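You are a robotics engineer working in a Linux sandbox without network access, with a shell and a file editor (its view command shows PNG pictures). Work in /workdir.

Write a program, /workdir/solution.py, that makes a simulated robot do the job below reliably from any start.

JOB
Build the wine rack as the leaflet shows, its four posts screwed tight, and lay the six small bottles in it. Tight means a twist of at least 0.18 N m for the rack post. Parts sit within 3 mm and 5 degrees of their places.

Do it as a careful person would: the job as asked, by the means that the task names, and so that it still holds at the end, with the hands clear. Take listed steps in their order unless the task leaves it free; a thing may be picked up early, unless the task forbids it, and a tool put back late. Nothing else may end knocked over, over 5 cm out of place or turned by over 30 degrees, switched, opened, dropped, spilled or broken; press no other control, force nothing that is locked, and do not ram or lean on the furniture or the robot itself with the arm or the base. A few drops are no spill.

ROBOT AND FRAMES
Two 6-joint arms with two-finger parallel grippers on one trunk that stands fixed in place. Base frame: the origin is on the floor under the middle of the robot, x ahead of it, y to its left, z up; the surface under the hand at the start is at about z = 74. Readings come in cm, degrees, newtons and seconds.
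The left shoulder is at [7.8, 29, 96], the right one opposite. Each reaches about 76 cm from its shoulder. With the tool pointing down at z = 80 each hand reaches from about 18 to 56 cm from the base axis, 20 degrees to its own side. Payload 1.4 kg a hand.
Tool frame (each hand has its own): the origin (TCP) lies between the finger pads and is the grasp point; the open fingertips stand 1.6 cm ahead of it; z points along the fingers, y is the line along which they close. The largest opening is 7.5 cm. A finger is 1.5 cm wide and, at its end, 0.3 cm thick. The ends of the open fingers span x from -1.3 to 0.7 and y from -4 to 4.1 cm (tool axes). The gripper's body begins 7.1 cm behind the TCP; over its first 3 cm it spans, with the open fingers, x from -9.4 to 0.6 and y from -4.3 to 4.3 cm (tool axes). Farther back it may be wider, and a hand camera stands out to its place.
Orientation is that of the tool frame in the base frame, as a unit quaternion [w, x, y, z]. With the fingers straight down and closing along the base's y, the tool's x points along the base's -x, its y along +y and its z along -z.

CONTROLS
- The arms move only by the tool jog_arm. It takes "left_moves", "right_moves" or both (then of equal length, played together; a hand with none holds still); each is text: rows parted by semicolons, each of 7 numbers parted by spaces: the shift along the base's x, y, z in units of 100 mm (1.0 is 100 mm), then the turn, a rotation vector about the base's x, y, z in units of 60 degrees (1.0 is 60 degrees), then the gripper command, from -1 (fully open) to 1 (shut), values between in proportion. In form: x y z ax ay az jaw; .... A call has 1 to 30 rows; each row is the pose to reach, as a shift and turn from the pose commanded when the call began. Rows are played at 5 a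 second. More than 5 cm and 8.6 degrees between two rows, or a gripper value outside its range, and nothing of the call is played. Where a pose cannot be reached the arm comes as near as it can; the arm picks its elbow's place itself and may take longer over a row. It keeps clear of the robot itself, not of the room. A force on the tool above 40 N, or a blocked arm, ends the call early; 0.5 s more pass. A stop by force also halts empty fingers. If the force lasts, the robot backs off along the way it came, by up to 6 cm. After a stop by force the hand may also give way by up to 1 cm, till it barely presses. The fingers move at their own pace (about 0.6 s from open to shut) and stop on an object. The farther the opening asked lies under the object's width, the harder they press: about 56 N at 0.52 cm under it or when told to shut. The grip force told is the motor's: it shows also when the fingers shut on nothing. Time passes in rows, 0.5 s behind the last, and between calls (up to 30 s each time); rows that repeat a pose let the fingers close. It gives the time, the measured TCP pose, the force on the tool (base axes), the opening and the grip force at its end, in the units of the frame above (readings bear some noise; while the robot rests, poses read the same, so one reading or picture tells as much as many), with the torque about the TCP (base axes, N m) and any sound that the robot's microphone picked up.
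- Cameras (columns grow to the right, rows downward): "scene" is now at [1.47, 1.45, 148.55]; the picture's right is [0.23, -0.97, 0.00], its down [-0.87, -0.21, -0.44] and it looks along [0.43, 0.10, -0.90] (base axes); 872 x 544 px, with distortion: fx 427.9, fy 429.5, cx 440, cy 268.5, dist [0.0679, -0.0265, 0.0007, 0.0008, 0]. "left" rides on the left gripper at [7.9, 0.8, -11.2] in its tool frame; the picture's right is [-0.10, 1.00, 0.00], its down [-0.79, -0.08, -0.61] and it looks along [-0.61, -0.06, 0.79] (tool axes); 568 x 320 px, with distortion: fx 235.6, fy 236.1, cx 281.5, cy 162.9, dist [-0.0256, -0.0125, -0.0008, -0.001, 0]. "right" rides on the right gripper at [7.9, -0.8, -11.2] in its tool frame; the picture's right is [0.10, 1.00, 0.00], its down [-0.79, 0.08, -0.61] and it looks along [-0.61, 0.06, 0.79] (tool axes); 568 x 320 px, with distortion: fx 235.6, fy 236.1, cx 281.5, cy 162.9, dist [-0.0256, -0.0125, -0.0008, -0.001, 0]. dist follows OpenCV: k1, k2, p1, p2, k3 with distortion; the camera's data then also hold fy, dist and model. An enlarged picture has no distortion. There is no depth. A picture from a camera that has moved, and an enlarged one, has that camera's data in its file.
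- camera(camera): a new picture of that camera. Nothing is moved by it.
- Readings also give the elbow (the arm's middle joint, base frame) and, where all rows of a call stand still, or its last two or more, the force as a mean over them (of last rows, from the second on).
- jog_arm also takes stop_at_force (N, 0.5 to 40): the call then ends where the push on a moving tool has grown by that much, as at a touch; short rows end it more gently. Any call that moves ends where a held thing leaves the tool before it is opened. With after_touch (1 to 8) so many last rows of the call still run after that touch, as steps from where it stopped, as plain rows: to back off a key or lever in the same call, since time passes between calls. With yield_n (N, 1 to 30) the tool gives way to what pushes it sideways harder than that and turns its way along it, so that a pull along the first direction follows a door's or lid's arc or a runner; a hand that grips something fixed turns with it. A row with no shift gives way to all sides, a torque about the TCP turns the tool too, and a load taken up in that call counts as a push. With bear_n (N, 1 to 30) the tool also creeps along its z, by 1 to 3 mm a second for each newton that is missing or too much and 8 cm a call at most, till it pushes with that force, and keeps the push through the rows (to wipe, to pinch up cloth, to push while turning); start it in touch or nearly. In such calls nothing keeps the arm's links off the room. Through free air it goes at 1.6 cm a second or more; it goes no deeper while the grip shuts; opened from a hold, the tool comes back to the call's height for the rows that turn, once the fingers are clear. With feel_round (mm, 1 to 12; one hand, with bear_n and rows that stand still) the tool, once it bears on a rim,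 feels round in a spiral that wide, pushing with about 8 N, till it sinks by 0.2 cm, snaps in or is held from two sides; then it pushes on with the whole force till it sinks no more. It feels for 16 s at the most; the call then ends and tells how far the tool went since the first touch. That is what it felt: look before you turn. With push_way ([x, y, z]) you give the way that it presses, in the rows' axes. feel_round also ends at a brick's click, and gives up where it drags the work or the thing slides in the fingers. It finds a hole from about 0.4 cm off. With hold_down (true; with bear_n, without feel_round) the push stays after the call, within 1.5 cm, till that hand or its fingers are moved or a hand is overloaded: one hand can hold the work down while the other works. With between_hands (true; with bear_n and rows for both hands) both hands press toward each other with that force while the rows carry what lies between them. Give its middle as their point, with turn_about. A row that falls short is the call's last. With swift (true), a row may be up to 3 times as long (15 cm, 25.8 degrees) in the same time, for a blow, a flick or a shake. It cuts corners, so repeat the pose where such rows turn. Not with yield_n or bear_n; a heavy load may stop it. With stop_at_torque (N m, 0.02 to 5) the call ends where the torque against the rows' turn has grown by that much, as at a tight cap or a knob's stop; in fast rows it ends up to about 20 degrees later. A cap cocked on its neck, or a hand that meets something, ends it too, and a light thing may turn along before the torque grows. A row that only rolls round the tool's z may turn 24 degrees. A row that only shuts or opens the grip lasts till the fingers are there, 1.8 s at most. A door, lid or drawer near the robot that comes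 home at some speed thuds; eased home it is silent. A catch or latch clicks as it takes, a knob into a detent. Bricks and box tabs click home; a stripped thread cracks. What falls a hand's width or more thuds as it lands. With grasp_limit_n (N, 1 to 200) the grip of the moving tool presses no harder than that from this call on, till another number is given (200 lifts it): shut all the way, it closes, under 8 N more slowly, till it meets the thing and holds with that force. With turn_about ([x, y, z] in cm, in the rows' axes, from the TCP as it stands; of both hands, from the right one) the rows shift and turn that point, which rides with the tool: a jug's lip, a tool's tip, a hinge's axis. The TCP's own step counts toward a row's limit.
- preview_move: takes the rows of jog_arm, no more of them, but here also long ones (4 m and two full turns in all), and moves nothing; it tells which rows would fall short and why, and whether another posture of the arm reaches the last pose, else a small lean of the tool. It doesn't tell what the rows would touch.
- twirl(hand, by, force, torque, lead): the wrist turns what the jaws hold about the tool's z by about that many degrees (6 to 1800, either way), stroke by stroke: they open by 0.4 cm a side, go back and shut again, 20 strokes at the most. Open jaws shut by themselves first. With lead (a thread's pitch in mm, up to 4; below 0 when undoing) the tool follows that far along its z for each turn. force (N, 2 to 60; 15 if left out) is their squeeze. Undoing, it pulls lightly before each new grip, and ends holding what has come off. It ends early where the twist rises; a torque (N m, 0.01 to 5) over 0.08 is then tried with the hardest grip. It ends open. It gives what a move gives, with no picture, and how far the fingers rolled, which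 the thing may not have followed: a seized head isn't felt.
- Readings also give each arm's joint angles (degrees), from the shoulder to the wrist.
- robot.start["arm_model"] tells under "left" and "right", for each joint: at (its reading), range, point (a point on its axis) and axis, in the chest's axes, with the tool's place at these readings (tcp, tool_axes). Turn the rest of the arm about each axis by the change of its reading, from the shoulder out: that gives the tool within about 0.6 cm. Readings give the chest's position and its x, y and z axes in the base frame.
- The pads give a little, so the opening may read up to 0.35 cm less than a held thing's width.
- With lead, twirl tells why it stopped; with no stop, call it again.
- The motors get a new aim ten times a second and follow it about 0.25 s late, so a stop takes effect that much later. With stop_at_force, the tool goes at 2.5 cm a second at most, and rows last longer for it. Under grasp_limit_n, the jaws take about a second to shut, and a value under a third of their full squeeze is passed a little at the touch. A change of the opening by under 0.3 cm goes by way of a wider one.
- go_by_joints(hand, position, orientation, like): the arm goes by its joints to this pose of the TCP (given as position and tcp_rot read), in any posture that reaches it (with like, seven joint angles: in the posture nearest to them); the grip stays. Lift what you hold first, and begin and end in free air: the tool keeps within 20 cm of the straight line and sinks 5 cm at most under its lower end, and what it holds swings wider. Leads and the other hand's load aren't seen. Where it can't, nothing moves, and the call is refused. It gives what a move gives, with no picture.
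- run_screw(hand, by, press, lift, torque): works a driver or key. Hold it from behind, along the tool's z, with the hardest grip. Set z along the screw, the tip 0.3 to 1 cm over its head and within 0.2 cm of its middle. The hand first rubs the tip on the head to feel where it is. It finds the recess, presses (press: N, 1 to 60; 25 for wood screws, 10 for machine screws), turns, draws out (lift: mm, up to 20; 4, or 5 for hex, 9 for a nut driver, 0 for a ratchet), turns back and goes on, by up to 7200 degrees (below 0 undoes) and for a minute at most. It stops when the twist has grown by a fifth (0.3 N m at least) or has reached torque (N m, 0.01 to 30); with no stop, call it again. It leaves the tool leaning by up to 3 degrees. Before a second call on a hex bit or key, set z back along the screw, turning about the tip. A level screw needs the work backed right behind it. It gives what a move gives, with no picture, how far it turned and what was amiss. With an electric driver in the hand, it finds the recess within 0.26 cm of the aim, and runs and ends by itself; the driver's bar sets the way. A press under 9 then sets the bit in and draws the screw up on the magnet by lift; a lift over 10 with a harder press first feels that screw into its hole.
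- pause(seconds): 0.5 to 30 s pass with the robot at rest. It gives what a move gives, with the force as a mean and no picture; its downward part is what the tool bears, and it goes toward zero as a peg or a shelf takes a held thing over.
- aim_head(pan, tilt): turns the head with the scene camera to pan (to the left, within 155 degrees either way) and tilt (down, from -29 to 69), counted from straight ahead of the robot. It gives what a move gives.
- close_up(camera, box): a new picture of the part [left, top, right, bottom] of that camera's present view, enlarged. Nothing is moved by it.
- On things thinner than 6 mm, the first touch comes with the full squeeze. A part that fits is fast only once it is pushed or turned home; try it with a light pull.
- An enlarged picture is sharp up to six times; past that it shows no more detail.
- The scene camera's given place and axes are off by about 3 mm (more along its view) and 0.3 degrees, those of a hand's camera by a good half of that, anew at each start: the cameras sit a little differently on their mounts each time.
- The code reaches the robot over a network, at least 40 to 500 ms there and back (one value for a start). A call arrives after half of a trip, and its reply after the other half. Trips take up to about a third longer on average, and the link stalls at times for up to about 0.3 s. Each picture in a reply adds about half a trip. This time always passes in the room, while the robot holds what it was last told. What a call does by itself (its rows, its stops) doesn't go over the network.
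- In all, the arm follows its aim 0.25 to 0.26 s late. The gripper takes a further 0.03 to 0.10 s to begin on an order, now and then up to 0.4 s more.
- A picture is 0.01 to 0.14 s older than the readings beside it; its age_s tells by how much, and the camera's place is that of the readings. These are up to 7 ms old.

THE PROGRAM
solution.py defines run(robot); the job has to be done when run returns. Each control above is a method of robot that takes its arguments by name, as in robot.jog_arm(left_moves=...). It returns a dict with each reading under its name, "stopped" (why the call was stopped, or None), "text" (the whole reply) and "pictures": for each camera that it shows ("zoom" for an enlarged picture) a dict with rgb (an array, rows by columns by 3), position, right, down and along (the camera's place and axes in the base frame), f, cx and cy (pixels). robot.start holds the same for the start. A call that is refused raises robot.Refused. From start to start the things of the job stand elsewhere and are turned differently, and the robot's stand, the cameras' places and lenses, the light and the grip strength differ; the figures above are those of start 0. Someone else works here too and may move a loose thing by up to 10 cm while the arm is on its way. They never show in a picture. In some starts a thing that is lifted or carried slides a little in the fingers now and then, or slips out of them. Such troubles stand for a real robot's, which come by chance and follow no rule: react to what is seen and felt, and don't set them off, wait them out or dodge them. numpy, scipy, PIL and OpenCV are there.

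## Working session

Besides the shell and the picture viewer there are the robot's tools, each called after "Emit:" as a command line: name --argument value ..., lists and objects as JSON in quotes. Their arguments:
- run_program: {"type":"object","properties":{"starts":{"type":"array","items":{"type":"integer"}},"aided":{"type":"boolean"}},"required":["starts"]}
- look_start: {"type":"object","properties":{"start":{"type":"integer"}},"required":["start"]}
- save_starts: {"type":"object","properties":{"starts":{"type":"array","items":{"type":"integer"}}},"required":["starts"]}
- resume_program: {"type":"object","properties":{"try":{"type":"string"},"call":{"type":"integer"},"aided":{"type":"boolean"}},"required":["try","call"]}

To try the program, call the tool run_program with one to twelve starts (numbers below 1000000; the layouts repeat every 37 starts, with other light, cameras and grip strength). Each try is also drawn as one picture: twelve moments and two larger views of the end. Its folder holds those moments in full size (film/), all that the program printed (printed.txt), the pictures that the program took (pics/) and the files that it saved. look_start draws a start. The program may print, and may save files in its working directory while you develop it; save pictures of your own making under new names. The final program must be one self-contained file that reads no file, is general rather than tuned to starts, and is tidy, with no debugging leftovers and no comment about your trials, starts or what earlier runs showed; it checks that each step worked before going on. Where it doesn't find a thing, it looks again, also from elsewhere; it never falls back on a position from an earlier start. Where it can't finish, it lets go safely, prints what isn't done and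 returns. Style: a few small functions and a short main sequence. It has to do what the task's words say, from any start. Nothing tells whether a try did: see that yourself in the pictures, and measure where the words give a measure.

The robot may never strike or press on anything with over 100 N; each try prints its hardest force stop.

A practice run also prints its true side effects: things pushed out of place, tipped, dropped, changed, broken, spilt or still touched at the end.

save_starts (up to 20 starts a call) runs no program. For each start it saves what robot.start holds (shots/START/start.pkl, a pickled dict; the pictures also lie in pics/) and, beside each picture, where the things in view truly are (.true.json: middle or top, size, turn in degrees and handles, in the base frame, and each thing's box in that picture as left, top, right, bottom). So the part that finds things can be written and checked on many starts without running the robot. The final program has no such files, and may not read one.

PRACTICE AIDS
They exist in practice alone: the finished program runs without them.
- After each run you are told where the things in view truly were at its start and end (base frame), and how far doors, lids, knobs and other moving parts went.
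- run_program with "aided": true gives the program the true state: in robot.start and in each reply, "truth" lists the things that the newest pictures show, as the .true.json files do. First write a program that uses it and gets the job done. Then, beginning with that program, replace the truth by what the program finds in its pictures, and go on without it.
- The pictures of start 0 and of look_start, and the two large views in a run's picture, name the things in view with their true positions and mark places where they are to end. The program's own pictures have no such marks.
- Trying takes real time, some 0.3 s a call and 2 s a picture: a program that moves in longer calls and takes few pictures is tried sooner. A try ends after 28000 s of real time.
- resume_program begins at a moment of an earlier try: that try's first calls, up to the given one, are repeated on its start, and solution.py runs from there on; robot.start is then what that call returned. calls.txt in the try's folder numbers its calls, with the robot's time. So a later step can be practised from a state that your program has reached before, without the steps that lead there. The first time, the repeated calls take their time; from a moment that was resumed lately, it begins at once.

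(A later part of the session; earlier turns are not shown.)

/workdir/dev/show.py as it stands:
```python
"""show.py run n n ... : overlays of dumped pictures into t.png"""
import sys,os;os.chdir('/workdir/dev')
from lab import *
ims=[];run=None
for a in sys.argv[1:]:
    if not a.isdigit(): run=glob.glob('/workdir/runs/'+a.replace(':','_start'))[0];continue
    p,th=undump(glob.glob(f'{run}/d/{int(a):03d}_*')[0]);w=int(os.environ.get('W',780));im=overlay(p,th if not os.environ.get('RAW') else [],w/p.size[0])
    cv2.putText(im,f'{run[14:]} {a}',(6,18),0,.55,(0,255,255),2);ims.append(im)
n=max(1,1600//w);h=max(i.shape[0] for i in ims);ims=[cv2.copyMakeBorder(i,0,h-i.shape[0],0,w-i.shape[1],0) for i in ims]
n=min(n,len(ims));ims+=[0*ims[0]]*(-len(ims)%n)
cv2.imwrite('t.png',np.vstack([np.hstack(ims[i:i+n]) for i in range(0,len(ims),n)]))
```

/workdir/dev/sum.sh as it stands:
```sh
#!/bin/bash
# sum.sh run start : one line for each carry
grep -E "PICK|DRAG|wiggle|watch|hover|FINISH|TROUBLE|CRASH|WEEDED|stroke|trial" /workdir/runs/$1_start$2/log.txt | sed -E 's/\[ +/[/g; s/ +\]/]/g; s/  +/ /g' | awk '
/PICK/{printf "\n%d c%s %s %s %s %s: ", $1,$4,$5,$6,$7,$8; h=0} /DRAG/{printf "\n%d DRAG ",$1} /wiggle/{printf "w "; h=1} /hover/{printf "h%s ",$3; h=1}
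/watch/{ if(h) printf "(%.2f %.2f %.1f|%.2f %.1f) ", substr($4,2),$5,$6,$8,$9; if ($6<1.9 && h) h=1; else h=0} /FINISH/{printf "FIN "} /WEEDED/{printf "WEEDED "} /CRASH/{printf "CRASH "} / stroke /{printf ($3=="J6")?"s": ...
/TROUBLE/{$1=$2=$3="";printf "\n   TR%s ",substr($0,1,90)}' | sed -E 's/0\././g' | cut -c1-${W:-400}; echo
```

Emit:
run_program --starts '[16,19,20,21,22,23,24,27,30,35,77,88]' --aided true

```text
start 16: the program ran to its end; ended at 1420 s after 886 calls; force stops 1, the hardest at 40 N; side effects: none; picture: runs/027_start16/film.png
truly, at the start (base frame, cm): slate base middle [37.2, 1.3, 76.1], turned -91.0 degrees; neck rail middle [18.9, 6.1, 75.9], turned 87.0 degrees; bottle rail middle [34.6, 29.0, 76.2], turned 0.0 degrees; cross tie middle [39.8, 57.3, 74.6], turned -5.0 degrees; small merlot bottle middle [25.9, 47.5, 84.0], turned 146.0 degrees; small merlot bottle middle [50.2, 11.3, 83.2], turned -92.0 degrees; small merlot bottle middle [33.4, 40.1, 84.0], turned -1.0 degrees; neck rail middle [35.0, -18.5, 76.6], turned 0.0 degrees; bottle rail middle [35.0, -23.7, 76.2], turned 0.0 degrees; cross tie middle [26.7, -35.3, 75.4], turned 100.0 degrees; small merlot bottle middle [38.2, -49.0, 83.2], turned -37.0 degrees; small merlot bottle middle [28.4, -48.9, 83.2], turned 4.0 degrees; small merlot bottle middle [55.4, -43.3, 83.2], turned -65.0 degrees; rack post middle [25.7, 16.5, 79.0], turned 151.0 degrees; rack post middle [19.9, -46.4, 79.0], turned -3.0 degrees; rack post middle [32.5, -32.5, 79.8], turned 73.0 degrees
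truly, at the end (base frame, cm): slate base middle [37.2, 1.4, 76.1], turned -91.0 degrees; neck rail middle [31.7, 1.6, 86.0], turned 89.0 degrees; bottle rail middle [42.6, 1.2, 77.0], turned -91.0 degrees; cross tie middle [37.5, 14.9, 86.4], turned -1.0 degrees; small merlot bottle middle [25.9, 47.5, 84.0], turned 146.0 degrees; small merlot bottle middle [37.5, -6.1, 79.5], turned 88.0 degrees; small merlot bottle middle [33.4, 40.1, 84.0], turned -1.0 degrees; neck rail middle [31.7, 1.6, 77.4], turned 88.0 degrees; bottle rail middle [42.7, 1.2, 85.6], turned 88.0 degrees; cross tie middle [26.7, -35.3, 75.4], turned 100.0 degrees; small merlot bottle middle [37.7, 1.3, 79.5], turned -92.0 degrees; small merlot bottle middle [37.7, 8.9, 79.5], turned 88.0 degrees; small merlot bottle middle [55.4, -43.3, 83.2], turned -65.0 degrees; rack post middle [32.0, 15.0, 82.2], turned -172.0 degrees; rack post middle [42.4, -12.2, 82.2], turned -81.0 degrees; rack post middle [43.0, 14.7, 82.2], turned 155.0 degrees
trouble: the right arm was stopped: stopped in row 1 (right hand): the force on the tool passed its limit at 40 N (the readings are from after the stop); the commanded pose is now the measured one
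trouble: no way to move a cross tie
trouble: no way to move a cross tie
trouble: no way to move a cross tie
trouble: no way to move a cross tie
trouble: no way to move a cross tie
trouble: no way to move a cross tie
trouble: no way to move a cross tie
trouble: no way to move a cross tie
trouble: no way to move a cross tie
trouble: no way to move a cross tie
trouble: no way to move a cross tie
not done: the cross ties, the upper bottles
2922 s real 154 s cpu

start 19: the program ran to its end; ended at 1926 s after 1179 calls; force stops 0; side effects: none; picture: runs/027_start19/film.png
truly, at the start (base frame, cm): slate base middle [41.9, 7.0, 76.1], turned 175.0 degrees; neck rail middle [40.0, 23.5, 76.6], turned 0.0 degrees; bottle rail middle [40.0, 28.7, 76.2], turned 0.0 degrees; cross tie middle [43.6, 35.2, 75.4], turned -168.0 degrees; small merlot bottle middle [32.2, 38.7, 84.0], turned -175.0 degrees; small merlot bottle middle [39.5, 60.0, 76.3], turned 179.0 degrees; small merlot bottle middle [56.6, 60.9, 76.3], turned -2.0 degrees; neck rail middle [40.0, -18.5, 76.6], turned 0.0 degrees; bottle rail middle [40.0, -23.7, 76.2], turned 0.0 degrees; cross tie middle [42.6, -32.1, 75.4], turned 172.0 degrees; small merlot bottle middle [56.8, -41.0, 84.0], turned -171.0 degrees; small merlot bottle middle [25.4, -42.3, 84.0], turned -44.0 degrees; small merlot bottle middle [48.5, -55.6, 76.3], turned 1.0 degrees; rack post middle [27.7, 49.1, 79.0], turned -161.0 degrees; rack post middle [49.4, 51.0, 79.0], turned -71.0 degrees; rack post middle [37.8, -46.2, 79.0], turned -88.0 degrees
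truly, at the end (base frame, cm): slate base middle [36.8, 3.2, 76.1], turned 101.0 degrees; neck rail middle [31.4, 2.1, 77.4], turned -79.0 degrees; bottle rail middle [42.3, 4.3, 77.0], turned -79.0 degrees; cross tie middle [34.3, 16.4, 86.4], turned -169.0 degrees; small merlot bottle middle [37.3, 3.3, 79.5], turned 101.0 degrees; small merlot bottle middle [35.8, 10.6, 88.1], turned -79.0 degrees; small merlot bottle middle [37.4, 3.3, 88.1], turned 101.0 degrees; neck rail middle [31.5, 2.1, 86.0], turned 101.0 degrees; bottle rail middle [42.3, 4.2, 85.6], turned 101.0 degrees; cross tie middle [39.4, -10.0, 86.4], turned -169.0 degrees; small merlot bottle middle [38.8, -4.1, 79.5], turned 101.0 degrees; small merlot bottle middle [35.6, 10.6, 79.5], turned -79.0 degrees; small merlot bottle middle [38.5, -4.2, 88.1], turned -79.0 degrees; rack post middle [28.9, 15.5, 82.2], turned 67.0 degrees; rack post middle [39.7, 17.5, 82.2], turned -118.0 degrees; rack post middle [34.0, -11.1, 82.2], turned 68.0 degrees
trouble: the bottle is not where it was
trouble: the cross tie is not where it was
trouble: the bottle is not where it was
done
3887 s real 176 s cpu

start 20: the program ran to its end; ended at 1907 s after 1093 calls; force stops 0; side effects: none; picture: runs/027_start20/film.png
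truly, at the start (base frame, cm): slate base middle [46.8, -11.8, 76.1], turned -85.0 degrees; neck rail middle [40.0, 8.5, 76.6], turned 0.0 degrees; bottle rail middle [40.0, 13.7, 76.2], turned 0.0 degrees; cross tie middle [49.9, 39.8, 74.6], turned 142.0 degrees; small merlot bottle middle [29.6, 44.7, 76.3], turned 178.0 degrees; small merlot bottle middle [43.0, 23.7, 84.0], turned 33.0 degrees; small merlot bottle middle [55.7, 19.7, 84.0], turned -41.0 degrees; neck rail middle [40.3, -32.9, 76.6], turned 3.0 degrees; bottle rail middle [40.6, -38.1, 76.2], turned 3.0 degrees; cross tie middle [49.4, -43.4, 75.4], turned 3.0 degrees; small merlot bottle middle [34.9, -51.2, 84.0], turned 74.0 degrees; small merlot bottle middle [31.6, -60.1, 83.2], turned 140.0 degrees; small merlot bottle middle [50.7, -55.0, 84.0], turned 97.0 degrees; rack post middle [31.3, -11.1, 79.0], turned 160.0 degrees; rack post middle [24.5, 20.6, 79.8], turned 67.0 degrees; rack post middle [44.7, -63.2, 79.0], turned 96.0 degrees
truly, at the end (base frame, cm): slate base middle [40.6, -11.1, 76.1], turned -92.0 degrees; neck rail middle [35.1, -10.9, 86.0], turned -92.0 degrees; bottle rail middle [46.1, -11.3, 85.6], turned 88.0 degrees; cross tie middle [41.1, 2.4, 86.4], turned 178.0 degrees; small merlot bottle middle [40.5, -18.6, 88.1], turned -92.0 degrees; small merlot bottle middle [41.3, -3.7, 79.5], turned -91.0 degrees; small merlot bottle middle [41.4, -3.6, 88.1], turned -92.0 degrees; neck rail middle [35.1, -11.0, 77.4], turned 88.0 degrees; bottle rail middle [46.0, -11.3, 77.0], turned 88.0 degrees; cross tie middle [40.0, -24.6, 86.4], turned -2.0 degrees; small merlot bottle middle [40.6, -18.6, 79.5], turned -92.0 degrees; small merlot bottle middle [40.8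, -11.2, 79.5], turned -91.0 degrees; small merlot bottle middle [40.7, -11.1, 88.1], turned -92.0 degrees; rack post middle [46.5, 2.2, 82.2], turned -154.0 degrees; rack post middle [35.5, 2.6, 82.2], turned 104.0 degrees; rack post middle [34.6, -24.4, 82.2], turned -122.0 degrees
done
3980 s real 167 s cpu

start 21: the program ran to its end; ended at 2200 s after 1293 calls; force stops 0; side effects: none; picture: runs/027_start21/film.png
truly, at the start (base frame, cm): slate base middle [50.3, -4.0, 76.1], turned -89.0 degrees; neck rail middle [45.0, 18.5, 76.6], turned 0.0 degrees; bottle rail middle [45.0, 23.7, 76.2], turned 0.0 degrees; cross tie middle [53.5, 29.5, 75.4], turned 0.0 degrees; small merlot bottle middle [37.6, 39.5, 84.0], turned -127.0 degrees; small merlot bottle middle [31.3, 47.9, 83.2], turned -100.0 degrees; small merlot bottle middle [51.6, 41.6, 84.0], turned -139.0 degrees; neck rail middle [45.0, -23.5, 76.6], turned 0.0 degrees; bottle rail middle [45.0, -28.7, 76.2], turned 0.0 degrees; cross tie middle [57.2, -35.1, 75.4], turned 8.0 degrees; small merlot bottle middle [47.1, -43.7, 84.0], turned -20.0 degrees; small merlot bottle middle [31.6, -51.7, 83.2], turned 154.0 degrees; small merlot bottle middle [55.5, -59.2, 76.3], turned 177.0 degrees; rack post middle [33.9, 30.2, 79.8], turned -107.0 degrees; rack post middle [38.7, 47.3, 79.0], turned -72.0 degrees; rack post middle [38.7, -4.2, 79.0], turned 52.0 degrees
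truly, at the end (base frame, cm): slate base middle [36.5, -4.0, 76.1], turned -86.0 degrees; neck rail middle [31.1, -4.5, 77.4], turned -86.0 degrees; bottle rail middle [42.0, -3.7, 77.0], turned -86.0 degrees; cross tie middle [35.5, 9.4, 86.4], turned 4.0 degrees; small merlot bottle middle [36.5, 3.5, 79.5], turned 94.0 degrees; small merlot bottle middle [37.0, -4.1, 79.5], turned 94.0 degrees; small merlot bottle middle [36.4, 3.5, 88.1], turned -86.0 degrees; neck rail middle [31.0, -4.4, 86.0], turned 95.0 degrees; bottle rail middle [42.0, -3.6, 85.6], turned 94.0 degrees; cross tie middle [37.6, -17.5, 86.4], turned 4.0 degrees; small merlot bottle middle [36.9, -4.0, 88.1], turned 94.0 degrees; small merlot bottle middle [37.5, -11.5, 79.5], turned -86.0 degrees; small merlot bottle middle [37.3, -11.5, 88.1], turned 94.0 degrees; rack post middle [30.0, 9.1, 82.2], turned -156.0 degrees; rack post middle [41.0, 9.9, 82.2], turned -80.0 degrees; rack post middle [43.0, -17.0, 82.2], turned 93.0 degrees
done
4800 s real 184 s cpu

start 22: the program ran to its end; ended at 2244 s after 1242 calls; force stops 0; side effects: none; picture: runs/027_start22/film.png
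truly, at the start (base frame, cm): slate base middle [54.9, -2.7, 76.1], turned -90.0 degrees; neck rail middle [45.0, 16.6, 76.6], turned 1.0 degrees; bottle rail middle [45.0, 23.7, 76.2], turned 0.0 degrees; cross tie middle [53.5, 29.5, 75.4], turned 0.0 degrees; small merlot bottle middle [30.4, 36.9, 84.0], turned 143.0 degrees; small merlot bottle middle [36.6, 45.9, 83.2], turned -139.0 degrees; small merlot bottle middle [54.3, 38.1, 84.0], turned -64.0 degrees; neck rail middle [42.2, -22.3, 76.6], turned 1.0 degrees; bottle rail middle [42.3, -27.5, 76.2], turned 1.0 degrees; cross tie middle [53.5, -34.7, 75.4], turned 12.0 degrees; small merlot bottle middle [28.9, -39.5, 84.0], turned 66.0 degrees; small merlot bottle middle [49.2, -51.0, 83.2], turned 0.0 degrees; small merlot bottle middle [57.1, -51.4, 83.2], turned -72.0 degrees; rack post middle [52.0, 45.3, 79.0], turned -97.0 degrees; rack post middle [57.4, 45.1, 79.0], turned -5.0 degrees; rack post middle [36.6, -5.9, 79.0], turned -168.0 degrees
truly, at the end (base frame, cm): slate base middle [40.3, -1.5, 76.1], turned -85.0 degrees; neck rail middle [34.9, -2.1, 77.4], turned -85.0 degrees; bottle rail middle [45.8, -1.0, 77.0], turned -85.0 degrees; cross tie middle [39.0, 11.9, 86.4], turned 5.0 degrees; small merlot bottle middle [41.5, -9.0, 79.5], turned 95.0 degrees; small merlot bottle middle [40.8, -1.5, 79.5], turned 95.0 degrees; small merlot bottle middle [40.2, 5.9, 79.5], turned 97.0 degrees; neck rail middle [34.8, -2.1, 86.0], turned 96.0 degrees; bottle rail middle [45.9, -1.0, 85.6], turned 95.0 degrees; cross tie middle [41.6, -14.8, 86.4], turned 5.0 degrees; small merlot bottle middle [40.0, 6.0, 88.1], turned -84.0 degrees; small merlot bottle middle [40.8, -1.5, 88.1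], turned 96.0 degrees; small merlot bottle middle [41.3, -9.0, 88.1], turned 95.0 degrees; rack post middle [44.5, 12.5, 82.2], turned -150.0 degrees; rack post middle [33.6, 11.5, 82.2], turned -26.0 degrees; rack post middle [47.0, -14.4, 82.2], turned -94.0 degrees
done
4738 s real 181 s cpu

start 23: the program ran to its end; ended at 2036 s after 1223 calls; force stops 0; side effects: none; picture: runs/027_start23/film.png
truly, at the start (base frame, cm): slate base middle [38.5, -3.5, 76.1], turned 179.0 degrees; neck rail middle [35.0, 18.5, 76.6], turned 0.0 degrees; bottle rail middle [35.0, 23.7, 76.2], turned 0.0 degrees; cross tie middle [43.5, 29.5, 75.4], turned 0.0 degrees; small merlot bottle middle [33.8, 46.8, 83.2], turned 79.0 degrees; small merlot bottle middle [26.0, 39.0, 84.0], turned 126.0 degrees; small merlot bottle middle [43.5, 41.1, 84.0], turned 142.0 degrees; neck rail middle [35.0, -23.5, 76.6], turned 0.0 degrees; bottle rail middle [35.0, -28.7, 76.2], turned 0.0 degrees; cross tie middle [39.9, -40.8, 75.4], turned 106.0 degrees; small merlot bottle middle [20.0, -17.2, 83.2], turned 175.0 degrees; small merlot bottle middle [38.0, -60.1, 76.4], turned 1.0 degrees; small merlot bottle middle [35.1, -16.1, 83.2], turned 73.0 degrees; rack post middle [26.0, 7.6, 79.0], turned -64.0 degrees; rack post middle [18.3, 38.8, 79.8], turned -33.0 degrees; rack post middle [49.5, -52.7, 79.0], turned -104.0 degrees
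truly, at the end (base frame, cm): slate base middle [35.7, -1.9, 76.1], turned -95.0 degrees; neck rail middle [30.2, -1.4, 77.4], turned -95.0 degrees; bottle rail middle [41.2, -2.5, 85.6], turned -95.0 degrees; cross tie middle [36.9, 11.5, 86.4], turned -5.0 degrees; small merlot bottle middle [36.2, -1.9, 79.5], turned -95.0 degrees; small merlot bottle middle [35.4, -9.4, 79.5], turned 85.0 degrees; small merlot bottle middle [36.7, 5.6, 79.5], turned -95.0 degrees; neck rail middle [30.3, -1.5, 86.0], turned 85.0 degrees; bottle rail middle [41.2, -2.3, 77.0], turned 85.0 degrees; cross tie middle [34.5, -15.4, 86.4], turned 175.0 degrees; small merlot bottle middle [35.6, -9.5, 88.1], turned -95.0 degrees; small merlot bottle middle [36.8, 5.5, 88.1], turned -95.0 degrees; small merlot bottle middle [36.1, -2.0, 88.1], turned -95.0 degrees; rack post middle [31.4, 12.0, 82.2], turned -9.0 degrees; rack post middle [29.0, -14.9, 82.2], turned -103.0 degrees; rack post middle [40.0, -15.9, 82.2], turned 4.0 degrees
done
4350 s real 189 s cpu

start 24: the program ran to its end; ended at 1970 s after 1385 calls; force stops 0; side effects: none; picture: runs/027_start24/film.png
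truly, at the start (base frame, cm): slate base middle [52.8, -7.7, 76.1], turned -95.0 degrees; neck rail middle [50.0, 13.5, 76.6], turned 0.0 degrees; bottle rail middle [50.0, 18.7, 76.2], turned 0.0 degrees; cross tie middle [50.0, 33.9, 75.4], turned -98.0 degrees; small merlot bottle middle [36.3, 24.4, 84.0], turned -86.0 degrees; small merlot bottle middle [43.0, 43.2, 83.2], turned -14.0 degrees; small merlot bottle middle [58.5, 31.2, 84.0], turned -97.0 degrees; neck rail middle [49.3, -29.8, 76.6], turned 0.0 degrees; bottle rail middle [49.3, -35.0, 76.2], turned 0.0 degrees; cross tie middle [52.6, -41.9, 75.4], turned -27.0 degrees; small merlot bottle middle [34.6, -47.5, 84.0], turned -166.0 degrees; small merlot bottle middle [70.3, -42.1, 83.2], turned 177.0 degrees; small merlot bottle middle [53.7, -50.4, 84.0], turned 16.0 degrees; rack post middle [60.4, 46.2, 79.0], turned 156.0 degrees; rack post middle [43.1, 25.9, 79.8], turned -98.0 degrees; rack post middle [39.9, -24.7, 79.0], turned -177.0 degrees
truly, at the end (base frame, cm): slate base middle [39.2, -6.7, 76.1], turned -91.0 degrees; neck rail middle [33.7, -6.7, 86.0], turned -91.0 degrees; bottle rail middle [44.8, -6.8, 85.6], turned -92.0 degrees; cross tie middle [39.5, 6.8, 86.4], turned -1.0 degrees; small merlot bottle middle [39.9, 0.8, 79.5], turned 90.0 degrees; small merlot bottle middle [39.6, -6.7, 79.5], turned -93.0 degrees; small merlot bottle middle [39.5, -6.8, 88.1], turned 89.0 degrees; neck rail middle [33.7, -6.5, 77.4], turned 89.0 degrees; bottle rail middle [44.8, -6.9, 77.0], turned 89.0 degrees; cross tie middle [39.0, -20.2, 86.4], turned -1.0 degrees; small merlot bottle middle [39.4, -14.2, 88.1], turned -90.0 degrees; small merlot bottle middle [39.8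, 0.7, 88.1], turned -91.0 degrees; small merlot bottle middle [39.6, -14.2, 79.5], turned -92.0 degrees; rack post middle [45.1, 6.6, 82.2], turned 161.0 degrees; rack post middle [34.1, 6.9, 82.2], turned -73.0 degrees; rack post middle [33.4, -20.1, 82.2], turned -173.0 degrees
trouble: the bottle does not lie well
trouble: the bottle rail does not sit in its place
done
4438 s real 207 s cpu

start 27: the program ran to its end; ended at 2077 s after 1508 calls; force stops 0; side effects: none; picture: runs/027_start27/film.png
truly, at the start (base frame, cm): slate base middle [40.1, -9.1, 76.1], turned 90.0 degrees; neck rail middle [35.0, 13.5, 76.6], turned 0.0 degrees; bottle rail middle [35.0, 18.7, 76.2], turned 0.0 degrees; cross tie middle [43.3, 26.9, 75.4], turned -7.0 degrees; small merlot bottle middle [25.1, 50.3, 76.4], turned -1.0 degrees; small merlot bottle middle [34.4, 41.5, 83.2], turned 9.0 degrees; small merlot bottle middle [27.0, 23.9, 84.0], turned -170.0 degrees; neck rail middle [35.0, -28.5, 76.6], turned 0.0 degrees; bottle rail middle [35.0, -33.7, 76.2], turned 0.0 degrees; cross tie middle [33.5, -46.9, 75.4], turned -118.0 degrees; small merlot bottle middle [20.1, -65.5, 76.3], turned -4.0 degrees; small merlot bottle middle [22.9, -39.5, 84.0], turned 134.0 degrees; small merlot bottle middle [42.7, -43.7, 84.0], turned -12.0 degrees; rack post middle [30.1, 32.9, 79.8], turned 60.0 degrees; rack post middle [26.3, 6.6, 79.0], turned -143.0 degrees; rack post middle [33.6, -57.3, 79.0], turned 120.0 degrees
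truly, at the end (base frame, cm): slate base middle [40.1, -9.1, 76.1], turned 89.0 degrees; neck rail middle [34.7, -9.1, 77.4], turned -91.0 degrees; bottle rail middle [45.7, -9.2, 85.6], turned 89.0 degrees; cross tie middle [40.3, 4.3, 86.4], turned 0.0 degrees; small merlot bottle middle [40.7, -1.7, 88.1], turned -91.0 degrees; small merlot bottle middle [40.5, -9.2, 79.5], turned 89.0 degrees; small merlot bottle middle [40.8, -1.7, 79.5], turned 89.0 degrees; neck rail middle [34.6, -9.1, 86.0], turned 89.0 degrees; bottle rail middle [45.5, -9.3, 77.0], turned 89.0 degrees; cross tie middle [39.9, -22.7, 86.4], turned -1.0 degrees; small merlot bottle middle [40.5, -16.7, 88.1], turned -91.0 degrees; small merlot bottle middle [40.3, -9.2, 88.1], turned 89.0 degrees; small merlot bottle middle [40.5, -16.7, 79.5], turned 89.0 degrees; rack post middle [34.8, 4.4, 82.2], turned 58.0 degrees; rack post middle [34.4, -22.5, 82.2], turned -138.0 degrees; rack post middle [45.4, -22.7, 82.2], turned -127.0 degrees
trouble: the right arm was stopped: stopped in row 8 (right hand): the held thing left the tool; the commanded pose is now the measured one
trouble: the post does not go on
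trouble: the post does not go on
done
4672 s real 214 s cpu

start 30: the program ran to its end; ended at 2193 s after 1434 calls; force stops 0; side effects: none; picture: runs/027_start30/film.png
truly, at the start (base frame, cm): slate base middle [47.5, -7.5, 76.1], turned -90.0 degrees; neck rail middle [45.0, 13.5, 76.6], turned 0.0 degrees; bottle rail middle [45.0, 18.7, 76.2], turned 0.0 degrees; cross tie middle [59.8, -2.0, 74.6], turned -92.0 degrees; small merlot bottle middle [29.8, 30.8, 84.0], turned -112.0 degrees; small merlot bottle middle [49.5, 40.1, 83.2], turned 168.0 degrees; small merlot bottle middle [58.8, 27.1, 84.0], turned 33.0 degrees; neck rail middle [45.0, -28.5, 76.6], turned 0.0 degrees; bottle rail middle [45.0, -33.7, 76.2], turned 0.0 degrees; cross tie middle [45.2, -45.9, 75.4], turned 69.0 degrees; small merlot bottle middle [35.2, -63.9, 76.3], turned 178.0 degrees; small merlot bottle middle [59.8, -56.4, 83.2], turned 8.0 degrees; small merlot bottle middle [35.2, -43.9, 84.0], turned -160.0 degrees; rack post middle [33.7, 6.7, 79.0], turned -32.0 degrees; rack post middle [29.6, -9.5, 79.0], turned 0.0 degrees; rack post middle [34.2, -16.7, 79.0], turned 113.0 degrees
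truly, at the end (base frame, cm): slate base middle [39.1, -7.5, 76.1], turned -91.0 degrees; neck rail middle [33.7, -7.5, 77.4], turned -91.0 degrees; bottle rail middle [44.6, -7.6, 85.6], turned -91.0 degrees; cross tie middle [39.4, 6.0, 86.4], turned 179.0 degrees; small merlot bottle middle [39.1, -15.0, 79.5], turned 90.0 degrees; small merlot bottle middle [39.7, 0.0, 79.5], turned 89.0 degrees; small merlot bottle middle [39.5, -7.6, 88.1], turned 90.0 degrees; neck rail middle [33.6, -7.5, 86.0], turned 89.0 degrees; bottle rail middle [44.6, -7.6, 77.0], turned 89.0 degrees; cross tie middle [38.9, -21.0, 86.4], turned 179.0 degrees; small merlot bottle middle [39.6, 0.0, 88.1], turned 89.0 degrees; small merlot bottle middle [39.4, -15.1, 88.1], turned 90.0 degrees; small merlot bottle middle [39.5, -7.5, 79.5], turned -89.0 degrees; rack post middle [33.8, 6.0, 82.2], turned -30.0 degrees; rack post middle [44.8, 5.9, 82.2], turned 175.0 degrees; rack post middle [33.4, -20.9, 82.2], turned -164.0 degrees
trouble: the neck rail is not where it was
trouble: the post does not go on
done
4864 s real 218 s cpu

start 35: the program ran to its end; ended at 2632 s after 1396 calls; force stops 0; side effects: none; picture: runs/027_start35/film.png
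truly, at the start (base frame, cm): slate base middle [40.2, -13.1, 76.1], turned -95.0 degrees; neck rail middle [35.0, 8.5, 76.6], turned 0.0 degrees; bottle rail middle [35.0, 13.7, 76.2], turned 0.0 degrees; cross tie middle [46.0, 22.8, 75.4], turned -16.0 degrees; small merlot bottle middle [35.8, 36.6, 83.2], turned 129.0 degrees; small merlot bottle middle [21.9, 0.4, 83.2], turned -67.0 degrees; small merlot bottle middle [20.4, 38.2, 83.2], turned 138.0 degrees; neck rail middle [35.0, -33.5, 76.6], turned 0.0 degrees; bottle rail middle [35.0, -38.7, 76.2], turned 0.0 degrees; cross tie middle [49.3, -46.2, 75.4], turned 176.0 degrees; small merlot bottle middle [45.3, -63.8, 83.2], turned 125.0 degrees; small merlot bottle middle [64.0, -53.1, 76.8], turned -98.0 degrees; rack post middle [48.9, 37.6, 79.0], turned 56.0 degrees; rack post middle [33.6, 29.3, 79.8], turned 175.0 degrees; rack post middle [18.5, -60.9, 79.0], turned -88.0 degrees; rack post middle [21.7, -23.1, 79.0], turned 139.0 degrees
truly, at the end (base frame, cm): slate base middle [40.2, -13.0, 76.1], turned -95.0 degrees; neck rail middle [34.8, -12.7, 77.4], turned 85.0 degrees; bottle rail middle [45.7, -13.5, 85.6], turned 85.0 degrees; cross tie middle [41.4, 0.4, 86.4], turned -5.0 degrees; small merlot bottle middle [39.9, -20.6, 79.5], turned 85.0 degrees; small merlot bottle middle [41.4, -5.7, 79.5], turned -95.0 degrees; small merlot bottle middle [41.3, -5.6, 88.1], turned 86.0 degrees; neck rail middle [34.8, -12.6, 86.0], turned 85.0 degrees; bottle rail middle [45.7, -13.5, 77.0], turned 85.0 degrees; cross tie middle [39.1, -26.5, 86.4], turned 175.0 degrees; small merlot bottle middle [40.6, -13.1, 79.5], turned -95.0 degrees; small merlot bottle middle [40.6, -13.1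, 88.1], turned -95.0 degrees; small merlot bottle middle [40.0, -20.6, 88.1], turned 85.0 degrees; rack post middle [35.9, 0.9, 82.2], turned -43.0 degrees; rack post middle [46.8, -0.1, 82.2], turned 171.0 degrees; rack post middle [44.5, -27.0, 82.2], turned 38.0 degrees
trouble: the bottle does not sit in the fingers as it should
trouble: the bottle is not where it was
trouble: the bottle is not where it was
trouble: the bottle is not where it was
trouble: the bottle is not where it was
trouble: the bottle is not where it was
trouble: the bottle is not where it was
trouble: the bottle is not where it was
trouble: the bottle is not where it was
trouble: the bottle is not where it was
done
5766 s real 256 s cpu

start 77: the program ran to its end; ended at 1371 s after 700 calls; force stops 0; side effects: none; picture: runs/027_start77/film.png
truly, at the start (base frame, cm): slate base middle [38.0, -12.1, 76.1], turned -88.0 degrees; neck rail middle [35.9, 8.4, 76.6], turned 0.0 degrees; bottle rail middle [35.9, 13.6, 76.2], turned 0.0 degrees; cross tie middle [44.4, 19.3, 75.4], turned 0.0 degrees; small merlot bottle middle [20.1, 23.9, 84.0], turned -104.0 degrees; small merlot bottle middle [40.4, 30.8, 84.0], turned -112.0 degrees; small merlot bottle middle [26.3, 40.7, 83.2], turned -94.0 degrees; neck rail middle [42.4, -63.6, 75.9], turned 165.0 degrees; bottle rail middle [35.0, -38.7, 76.2], turned 0.0 degrees; cross tie middle [43.5, -44.5, 75.4], turned 0.0 degrees; small merlot bottle middle [19.4, -51.5, 84.0], turned -91.0 degrees; small merlot bottle middle [27.8, -14.0, 76.4], turned 175.0 degrees; small merlot bottle middle [66.0, -50.5, 76.7], turned 135.0 degrees; rack post middle [27.2, 26.4, 79.8], turned -147.0 degrees; rack post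 middle [37.4, 40.8, 79.0], turned 90.0 degrees; rack post middle [26.2, -54.6, 79.8], turned -122.0 degrees
truly, at the end (base frame, cm): slate base middle [38.0, -12.1, 76.1], turned -88.0 degrees; neck rail middle [32.6, -12.4, 77.4], turned 92.0 degrees; bottle rail middle [35.9, 13.6, 76.2], turned 0.0 degrees; cross tie middle [44.4, 19.3, 75.4], turned 0.0 degrees; small merlot bottle middle [20.1, 23.9, 84.0], turned -104.0 degrees; small merlot bottle middle [40.4, 30.8, 84.0], turned -112.0 degrees; small merlot bottle middle [26.3, 40.7, 83.2], turned -94.0 degrees; neck rail middle [42.4, -63.6, 75.9], turned 165.0 degrees; bottle rail middle [43.6, -11.9, 77.0], turned 92.0 degrees; cross tie middle [43.5, -44.5, 75.4], turned 0.0 degrees; small merlot bottle middle [19.4, -51.5, 84.0], turned -91.0 degrees; small merlot bottle middle [27.8, -14.0, 76.4], turned 175.0 degrees; small merlot bottle middle [66.0, -50.5, 76.7], turned 135.0 degrees; rack post middle [42.9, 1.6, 82.2], turned -120.0 degrees; rack post middle [31.9, 1.2, 82.2], turned -14.0 degrees; rack post middle [44.1, -25.3, 82.2], turned 70.0 degrees
trouble: the fingers did not close on it
trouble: the fingers did not close on it
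trouble: the post is not where it was
trouble: the post is not where it was
trouble: the post is not where it was
trouble: no way to move a post
trouble: no way to move a post
trouble: no way to move a post
trouble: no way to move a post
trouble: no way to move a post
trouble: no way to move a post
not done: the posts, the lower bottles, the upper rails, the cross ties, the upper bottles
2512 s real 145 s cpu

start 88: the program ran to its end; ended at 1968 s after 1208 calls; force stops 0; side effects: sv napkin was pushed out of place; picture: runs/027_start88/film.png
truly, at the start (base frame, cm): slate base middle [34.2, -18.5, 76.1], turned 0.0 degrees; neck rail middle [31.1, 0.3, 76.3], turned -26.0 degrees; bottle rail middle [34.9, 14.3, 76.2], turned 3.0 degrees; cross tie middle [43.5, 19.7, 75.4], turned 2.0 degrees; small merlot bottle middle [24.2, 20.2, 77.2], turned 133.0 degrees; small merlot bottle middle [31.6, 41.2, 83.2], turned -137.0 degrees; small merlot bottle middle [39.0, 44.3, 76.4], turned 0.0 degrees; neck rail middle [35.0, -33.5, 76.6], turned 0.0 degrees; bottle rail middle [35.0, -38.7, 76.2], turned 0.0 degrees; cross tie middle [38.4, -42.9, 75.4], turned 6.0 degrees; small merlot bottle middle [20.5, -52.5, 84.0], turned -114.0 degrees; small merlot bottle middle [34.1, -60.2, 83.2], turned 49.0 degrees; small merlot bottle middle [65.6, -51.4, 76.8], turned -95.0 degrees; rack post middle [48.6, 40.2, 79.0], turned -82.0 degrees; rack post middle [34.1, 17.8, 76.1], turned -110.0 degrees; rack post middle [26.3, -45.4, 79.8], turned -42.0 degrees
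truly, at the end (base frame, cm): slate base middle [36.1, -11.8, 76.1], turned 81.0 degrees; neck rail middle [30.7, -11.0, 86.0], turned -99.0 degrees; bottle rail middle [41.6, -12.6, 85.6], turned 81.0 degrees; cross tie middle [38.3, 1.6, 86.4], turned -9.0 degrees; small merlot bottle middle [37.8, -4.5, 88.1], turned 82.0 degrees; small merlot bottle middle [36.6, -11.9, 79.5], turned 82.0 degrees; small merlot bottle middle [36.2, -11.8, 88.1], turned 82.0 degrees; neck rail middle [30.7, -11.0, 77.4], turned 81.0 degrees; bottle rail middle [41.5, -12.6, 77.0], turned 81.0 degrees; cross tie middle [34.0, -25.1, 86.4], turned -9.0 degrees; small merlot bottle middle [37.6, -4.5, 79.5], turned 81.0 degrees; small merlot bottle middle [35.3, -19.3, 79.5], turned -97.0 degrees; small merlot bottle middle [35.0, -19.2, 88.1], turned 80.0 degrees; rack post middle [32.8, 2.4, 82.2], turned -110.0 degrees; rack post middle [28.6, -24.3, 82.2], turned -72.0 degrees; rack post middle [39.5, -26.0, 82.2], turned 22.0 degrees
trouble: the bottle is not where it was
done
4699 s real 219 s cpu
```

```bash
cd /workdir && W=220 dev/sum.sh 027 16 | tail -22; grep -n "TROUBLE" runs/027_start16/log.txt | head -3
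```

```text
751 c412 r post(20,-47,79.1) g1 cost: 
799 c437 l post(24,-6,79.2) g0 cost: h11 (-.11 .08 .4|.14 .4) sssssssSFIN 
970 c525 r bottle(38,-49,83.2) g4 cost: h7 (-.06 .14 .0|.14 -.0) (-.11 .30 2.5|.30 2.4) h11 (.04 .07 .0|.07 -.0) FIN 
1038 c578 r bottle(28,-49,83.2) g2 cost: h7 (.02 .02 -.2|.03 -.0) FIN 
1089 c615 l bottle(46,44,84.0) g2 cost: h7 (-.09 -.21 .0|-.21 .1) (-.11 -.09 1.7|-.09 1.7) h7 (-.01 .03 .0|.03 .0) FIN 
1158 c664 r bottle rail(35,-24,76.2) g9: 
   TR   679 the right arm was stopped: stopped in row 1 (right hand): the force on the tool pas WEEDED 
1206 c691 r bottle rail(41,-26,76.2) g9: h7 (.00 .02 2.5|-.03 2.6) FIN 
1249 c729 l neck rail(19,6,75.8) g1: h7 (-.01 -.01 2.1|.08 2.2) FIN 
1311 c775 l cross tie(40,57,74.6) g0: h15 (-.03 -.03 .7|-.03 .6) (-.04 -.06 .0|-.06 -.0) FIN 
   TR   823 no way to move a cross tie 
   TR   831 no way to move a cross tie 
   TR   837 no way to move a cross tie 
   TR   843 no way to move a cross tie 
   TR   849 no way to move a cross tie 
   TR   855 no way to move a cross tie 
   TR   861 no way to move a cross tie 
   TR   867 no way to move a cross tie 
   TR   873 no way to move a cross tie 
   TR   879 no way to move a cross tie 
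   TR   885 no way to move a cross tie 

787: 1192.5 TROUBLE call 679 the right arm was stopped: stopped in row 1 (right hand): the force on the tool passed its limit at 40 N (the readings are from after the stop); the commanded pose is now the measured one
1058: 1366.0 TROUBLE call 823 no way to move a cross tie
1070: 1378.6 TROUBLE call 831 no way to move a cross tie
```

```bash
cd /workdir && W=220 dev/sum.sh 027 77 | tail -30; cat dev/lab.py
```

```text
151 c47 r bottle rail(35,-39,76.2) g0: h11 (.11 .00 2.5|.11 2.5) h7 (.10 -.03 1.9|.03 1.8) (.10 .00 1.4|.05 1.4) w (.08 .09 .0|.05 .0) FIN 
232 c104 r neck rail(36,8,76.6) g7: h7 (.08 .09 1.8|.03 1.9) (.09 .05 .1|.04 -.0) FIN 
291 c144 l post(37,41,79.0) g0 cost: h7 (.08 -.01 1.0|.01 1.0) (-.07 -.13 2.8|-.10 2.8) h7 (.11 .01 1.0|.01 1.0) (.15 .08 3.2|.04 3.2) h7 (.09 .07 1.0|.08 1.0) (.01 -.05 3.0|-.05 3.0) h11 (.20 .08 1.0|.10 1.0) (-.08 -.19
587 c318 r post(26,-55,79.8) g0 cost: h7 (-.12 -.06 .4|-.07 .4) ssssssSFIN 
773 c397 l post(27,26,79.8) g0 cost: h7 (-.12 .18 .9|.15 .9) (-.28 .01 2.3|.13 2.3) h15 (.26 -.09 .9|-.15 .9) (.18 -.20 3.0|-.24 3.0) h11 (-.11 .27 1.0|.23 1.0) (-.13 .06 3.1|.10 3.1) h15 (.11 -.16 .9|-.16 .9) (.00 .11 3
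1047 c550 r post(20,-4,75.3) g13 cost: 
   TR   568 the fingers did not close on it 
1123 c580 r post(19,-3,75.2) g13 cost: 
   TR   599 the fingers did not close on it 
1187 c611 l post(19,-3,75.2) g13 cost: 
   TR   619 the post is not where it was 
1238 c631 l post(19,-3,75.1) g13 cost: 
   TR   639 the post is not where it was 
1288 c650 r post(19,-3,75.0) g13 cost: 
   TR   658 the post is not where it was 
   TR   669 no way to move a post 
   TR   675 no way to move a post 
   TR   681 no way to move a post 
   TR   687 no way to move a post 
   TR   693 no way to move a post 
   TR   699 no way to move a post 

"""development support: the library plus logging, picture dumps and snapshots (none of it goes into the final program)"""
import os
for _k in ('OMP_NUM_THREADS','OPENBLAS_NUM_THREADS'): os.environ[_k]='1'
import glob,pickle,time,copy,traceback,sys
for _f in sorted(glob.glob('/workdir/src/[a-z]_*.py')): exec(compile(open(_f).read(),_f,'exec'))
cv2.setNumThreads(0)
np.set_printoptions(precision=2,suppress=True,linewidth=200)
KINDS={'slate base':BASE,'cross tie':TIE,'rack post':POST,'small merlot bottle':BOTTLE,'neck rail':NECK_RAIL,'bottle rail':BOTTLE_RAIL}
ALLKINDS={k.name:k for k in ALL_KINDS}
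CELL=[];_log=[]
def log(*a):
    if not _log: _log.append(open('log.txt','w',buffering=1))
    print(f"{CELL[0].link.now['t']:7.1f}" if CELL else '',*a,file=_log[0])
def from_truth(truth):
    return [Thing(KINDS[t['name']],shift(*t['centre'][:2],t['foot_top_z'][0])@turn('z',t['yaw'])) for t in truth if t['tilt']<45]
def overlay(pic,things,k=1.5):
    im=cv2.resize(pic.rgb[...,::-1],None,fx=k,fy=k,interpolation=cv2.INTER_CUBIC)
    for c in cv2.findContours(pic.hidden,cv2.RETR_LIST,cv2.CHAIN_APPROX_NONE)[0]: cv2.polylines(im,[(c*k).astype(np.int32)],True,(255,128,0),1)
    for t in things:
        for p in (pic.project(t.T,*t.edges(pic.eye,things))[1]+.5)*k-.5: cv2.circle(im,tuple(np.round(p*8).astype(int)),7,(0,255,0),-1,cv2.LINE_AA,3)
    return im
def pack(things): return [(t.kind.name,t.T) for t in things]
def unpack(L): return [Thing(ALLKINDS[k],T) for k,T in L]
_n=[0]
def dump(pic,things,tag):
    """stores the picture and the model for later drawing (show.py)"""
    _n[0]+=1;os.makedirs('d',exist_ok=True)
    pickle.dump((cv2.imencode('.jpg',pic.rgb,[1,95])[1],pic.T,pic.f,pic.centre,np.packbits(pic.hidden),pack(things)),open(f'd/{_n[0]:03d}_{tag}.pkl','wb'));return _n[0]
def undump(f):
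    j,T,fo,c,h,L=pickle.load(open(f,'rb'));p=Picture(cv2.imdecode(j,1),T,fo,c);p.hidden=np.unpackbits(h)[:p.hidden.size].reshape(p.hidden.shape);return p,unpack(L)
def tw(A,B): return between(A,B)/TWIST_UNITS
def nm(t): return f'{t.kind.name}({t.middle[0]:.0f},{t.middle[1]:.0f},{t.middle[2]:.1f})' if t else 'table'
def snapshot(c):
    ix=lambda t:c.things.index(t) if t in c.things else None
    return copy.deepcopy(dict(things=pack(c.things),rack=[ix(t) for t in c.rack],slack=[ix(t) for t in c.slack],drags=c.drags,misses=[(c.arms.index(a),T) for a,T in c.misses],head_fix=c.head_fix,head=c.head and (c.head.T,c.head.f,c.head.centre),lens=c.lens,
        arms=[{**{k:v for k,v in a.__dict__.items() if k not in('link','held')},'held':ix(a.held)} for a in c.arms]))
def revive(robot,s):
    class R: start={**robot.start,'pictures':{'scene':{'dist':s['lens']}}}
    c=Cell(R);c.link.robot=robot;c.things=unpack(s['things']);c.rack=[c.things[i] for i in s['rack']];c.slack=[c.things[i] for i in s.get('slack',[])];c.drags=s.get('drags',0);c.misses=[(c.arms[a],T) for a,T in s.get('misses',[])];c.head_fix=s['head_fix'];c.head=Picture(np.zeros((544,872,3),np.uint8),*s['head'])
    for a,d in zip(c.arms,s['arms']): a.__dict__.update(copy.deepcopy(d));a.held=None if d['held'] is None else c.things[d['held']]
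    return c
def states(folder):
    out=[];f=open(f'/workdir/runs/{folder}/states.pkl','rb')
    try:
        while 1: out.append(pickle.load(f))
    except Exception: return out
def restore(robot,folder):
    t,s,now=min(states(folder),key=lambda e:abs(e[0]-robot.start['t']));print('restored',t,robot.start['t']);return revive(robot,s)
def offline(folder,t=1e9):
    t,s,now=min(states(folder),key=lambda e:abs(e[0]-t))
    class R: start=now
    return revive(R,s)
def keep():
    c=CELL[0];pickle.dump((c.link.now['t'],snapshot(c),{k:v for k,v in c.link.now.items() if k not in('pictures','arm_model','text')}),open('states.pkl','ab'))
_call=Link.__call__;NCALL=[0]
def _logged(self,control,**kw):
    keep();NCALL[0]+=1
    r=_call(self,control,**kw)
    odd=[l for l in r['text'].split('\n') if l and not l.startswith(('t:','left_','right_','chest','head','truth')) and 'joints allow' not in l]
    if odd and control not in('close_up','camera'): log('   >>',NCALL[0],control,odd)
    return r
Link.__call__=_logged
_init=Cell.__init__
def _made(self,robot): _init(self,robot);CELL[:]=[self]
Cell.__init__=_made
def wrap(owner,name):
    def deco(f):
        old=owner[name] if isinstance(owner,dict) else getattr(owner,name)
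        new=lambda *a,**k:f(old,*a,**k)
        owner.__setitem__(name,new) if isinstance(owner,dict) else setattr(owner,name,new)
    return deco
G=globals()
@wrap(Cell,'look')
def _(old,c,arm,*a,**k):
    T=arm.T;p,ok=old(c,arm,*a,**k);s=support([p],[t for t in c.things if t is not arm.held and norm(t.middle-T[:3,3])<45],c.things)
    log(' look',arm.name[0],dump(p,c.things,'look'),'ok' if ok else 'FAILED','moved',tw(T,arm.T),'off',arm.offset,arm.errors[12:],f'sup {s[0]:.2f} {s[1]}');return p,ok
@wrap(Cell,'track')
def _(old,c,p,things,*a,**k):
    T=things[0].T;r=old(c,p,things,*a,**k);log('  track',*[dump(x,c.things,'track') for x in p],nm(things[0]),len(things),tw(T,things[0].T),f'{r[0]:.2f} {r[1]:.0f}');return r
@wrap(G,'find')
def _(old,p,known,kinds,*a):
    n=len(known);t=time.process_time();old(p,known,kinds,*a)
    if kinds: log(' find',dump(p,known,'find'),f'{time.process_time()-t:.1f}s',[f'{nm(t)} {support([p],[t],known)[0]:.2f}' for t in known[n:]],'lacking',[k.name for k in ALL_KINDS if sum(t.kind is k for t in known)<k.count])
@wrap(Arm,'follow')
def _(old,arm,path,*a,**k):
    old(arm,path,*a,**k);T=shift(*arm.errors[12:])@forward(arm.side,path[-1]);log('   move',arm.name[0],len(path),arm.T[:3,3],'err',tw(T,arm.T),'dq',arm.q-path[-1],'sag',arm.sag,'lag',arm.lag)
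@wrap(Arm,'resync')
def _(old,arm): log('   resync',arm.name,arm.aim-arm.reading);old(arm)
if os.path.exists('/workdir/dev/hooks.py'): exec(compile(open('/workdir/dev/hooks.py').read(),'hooks','exec'))
```

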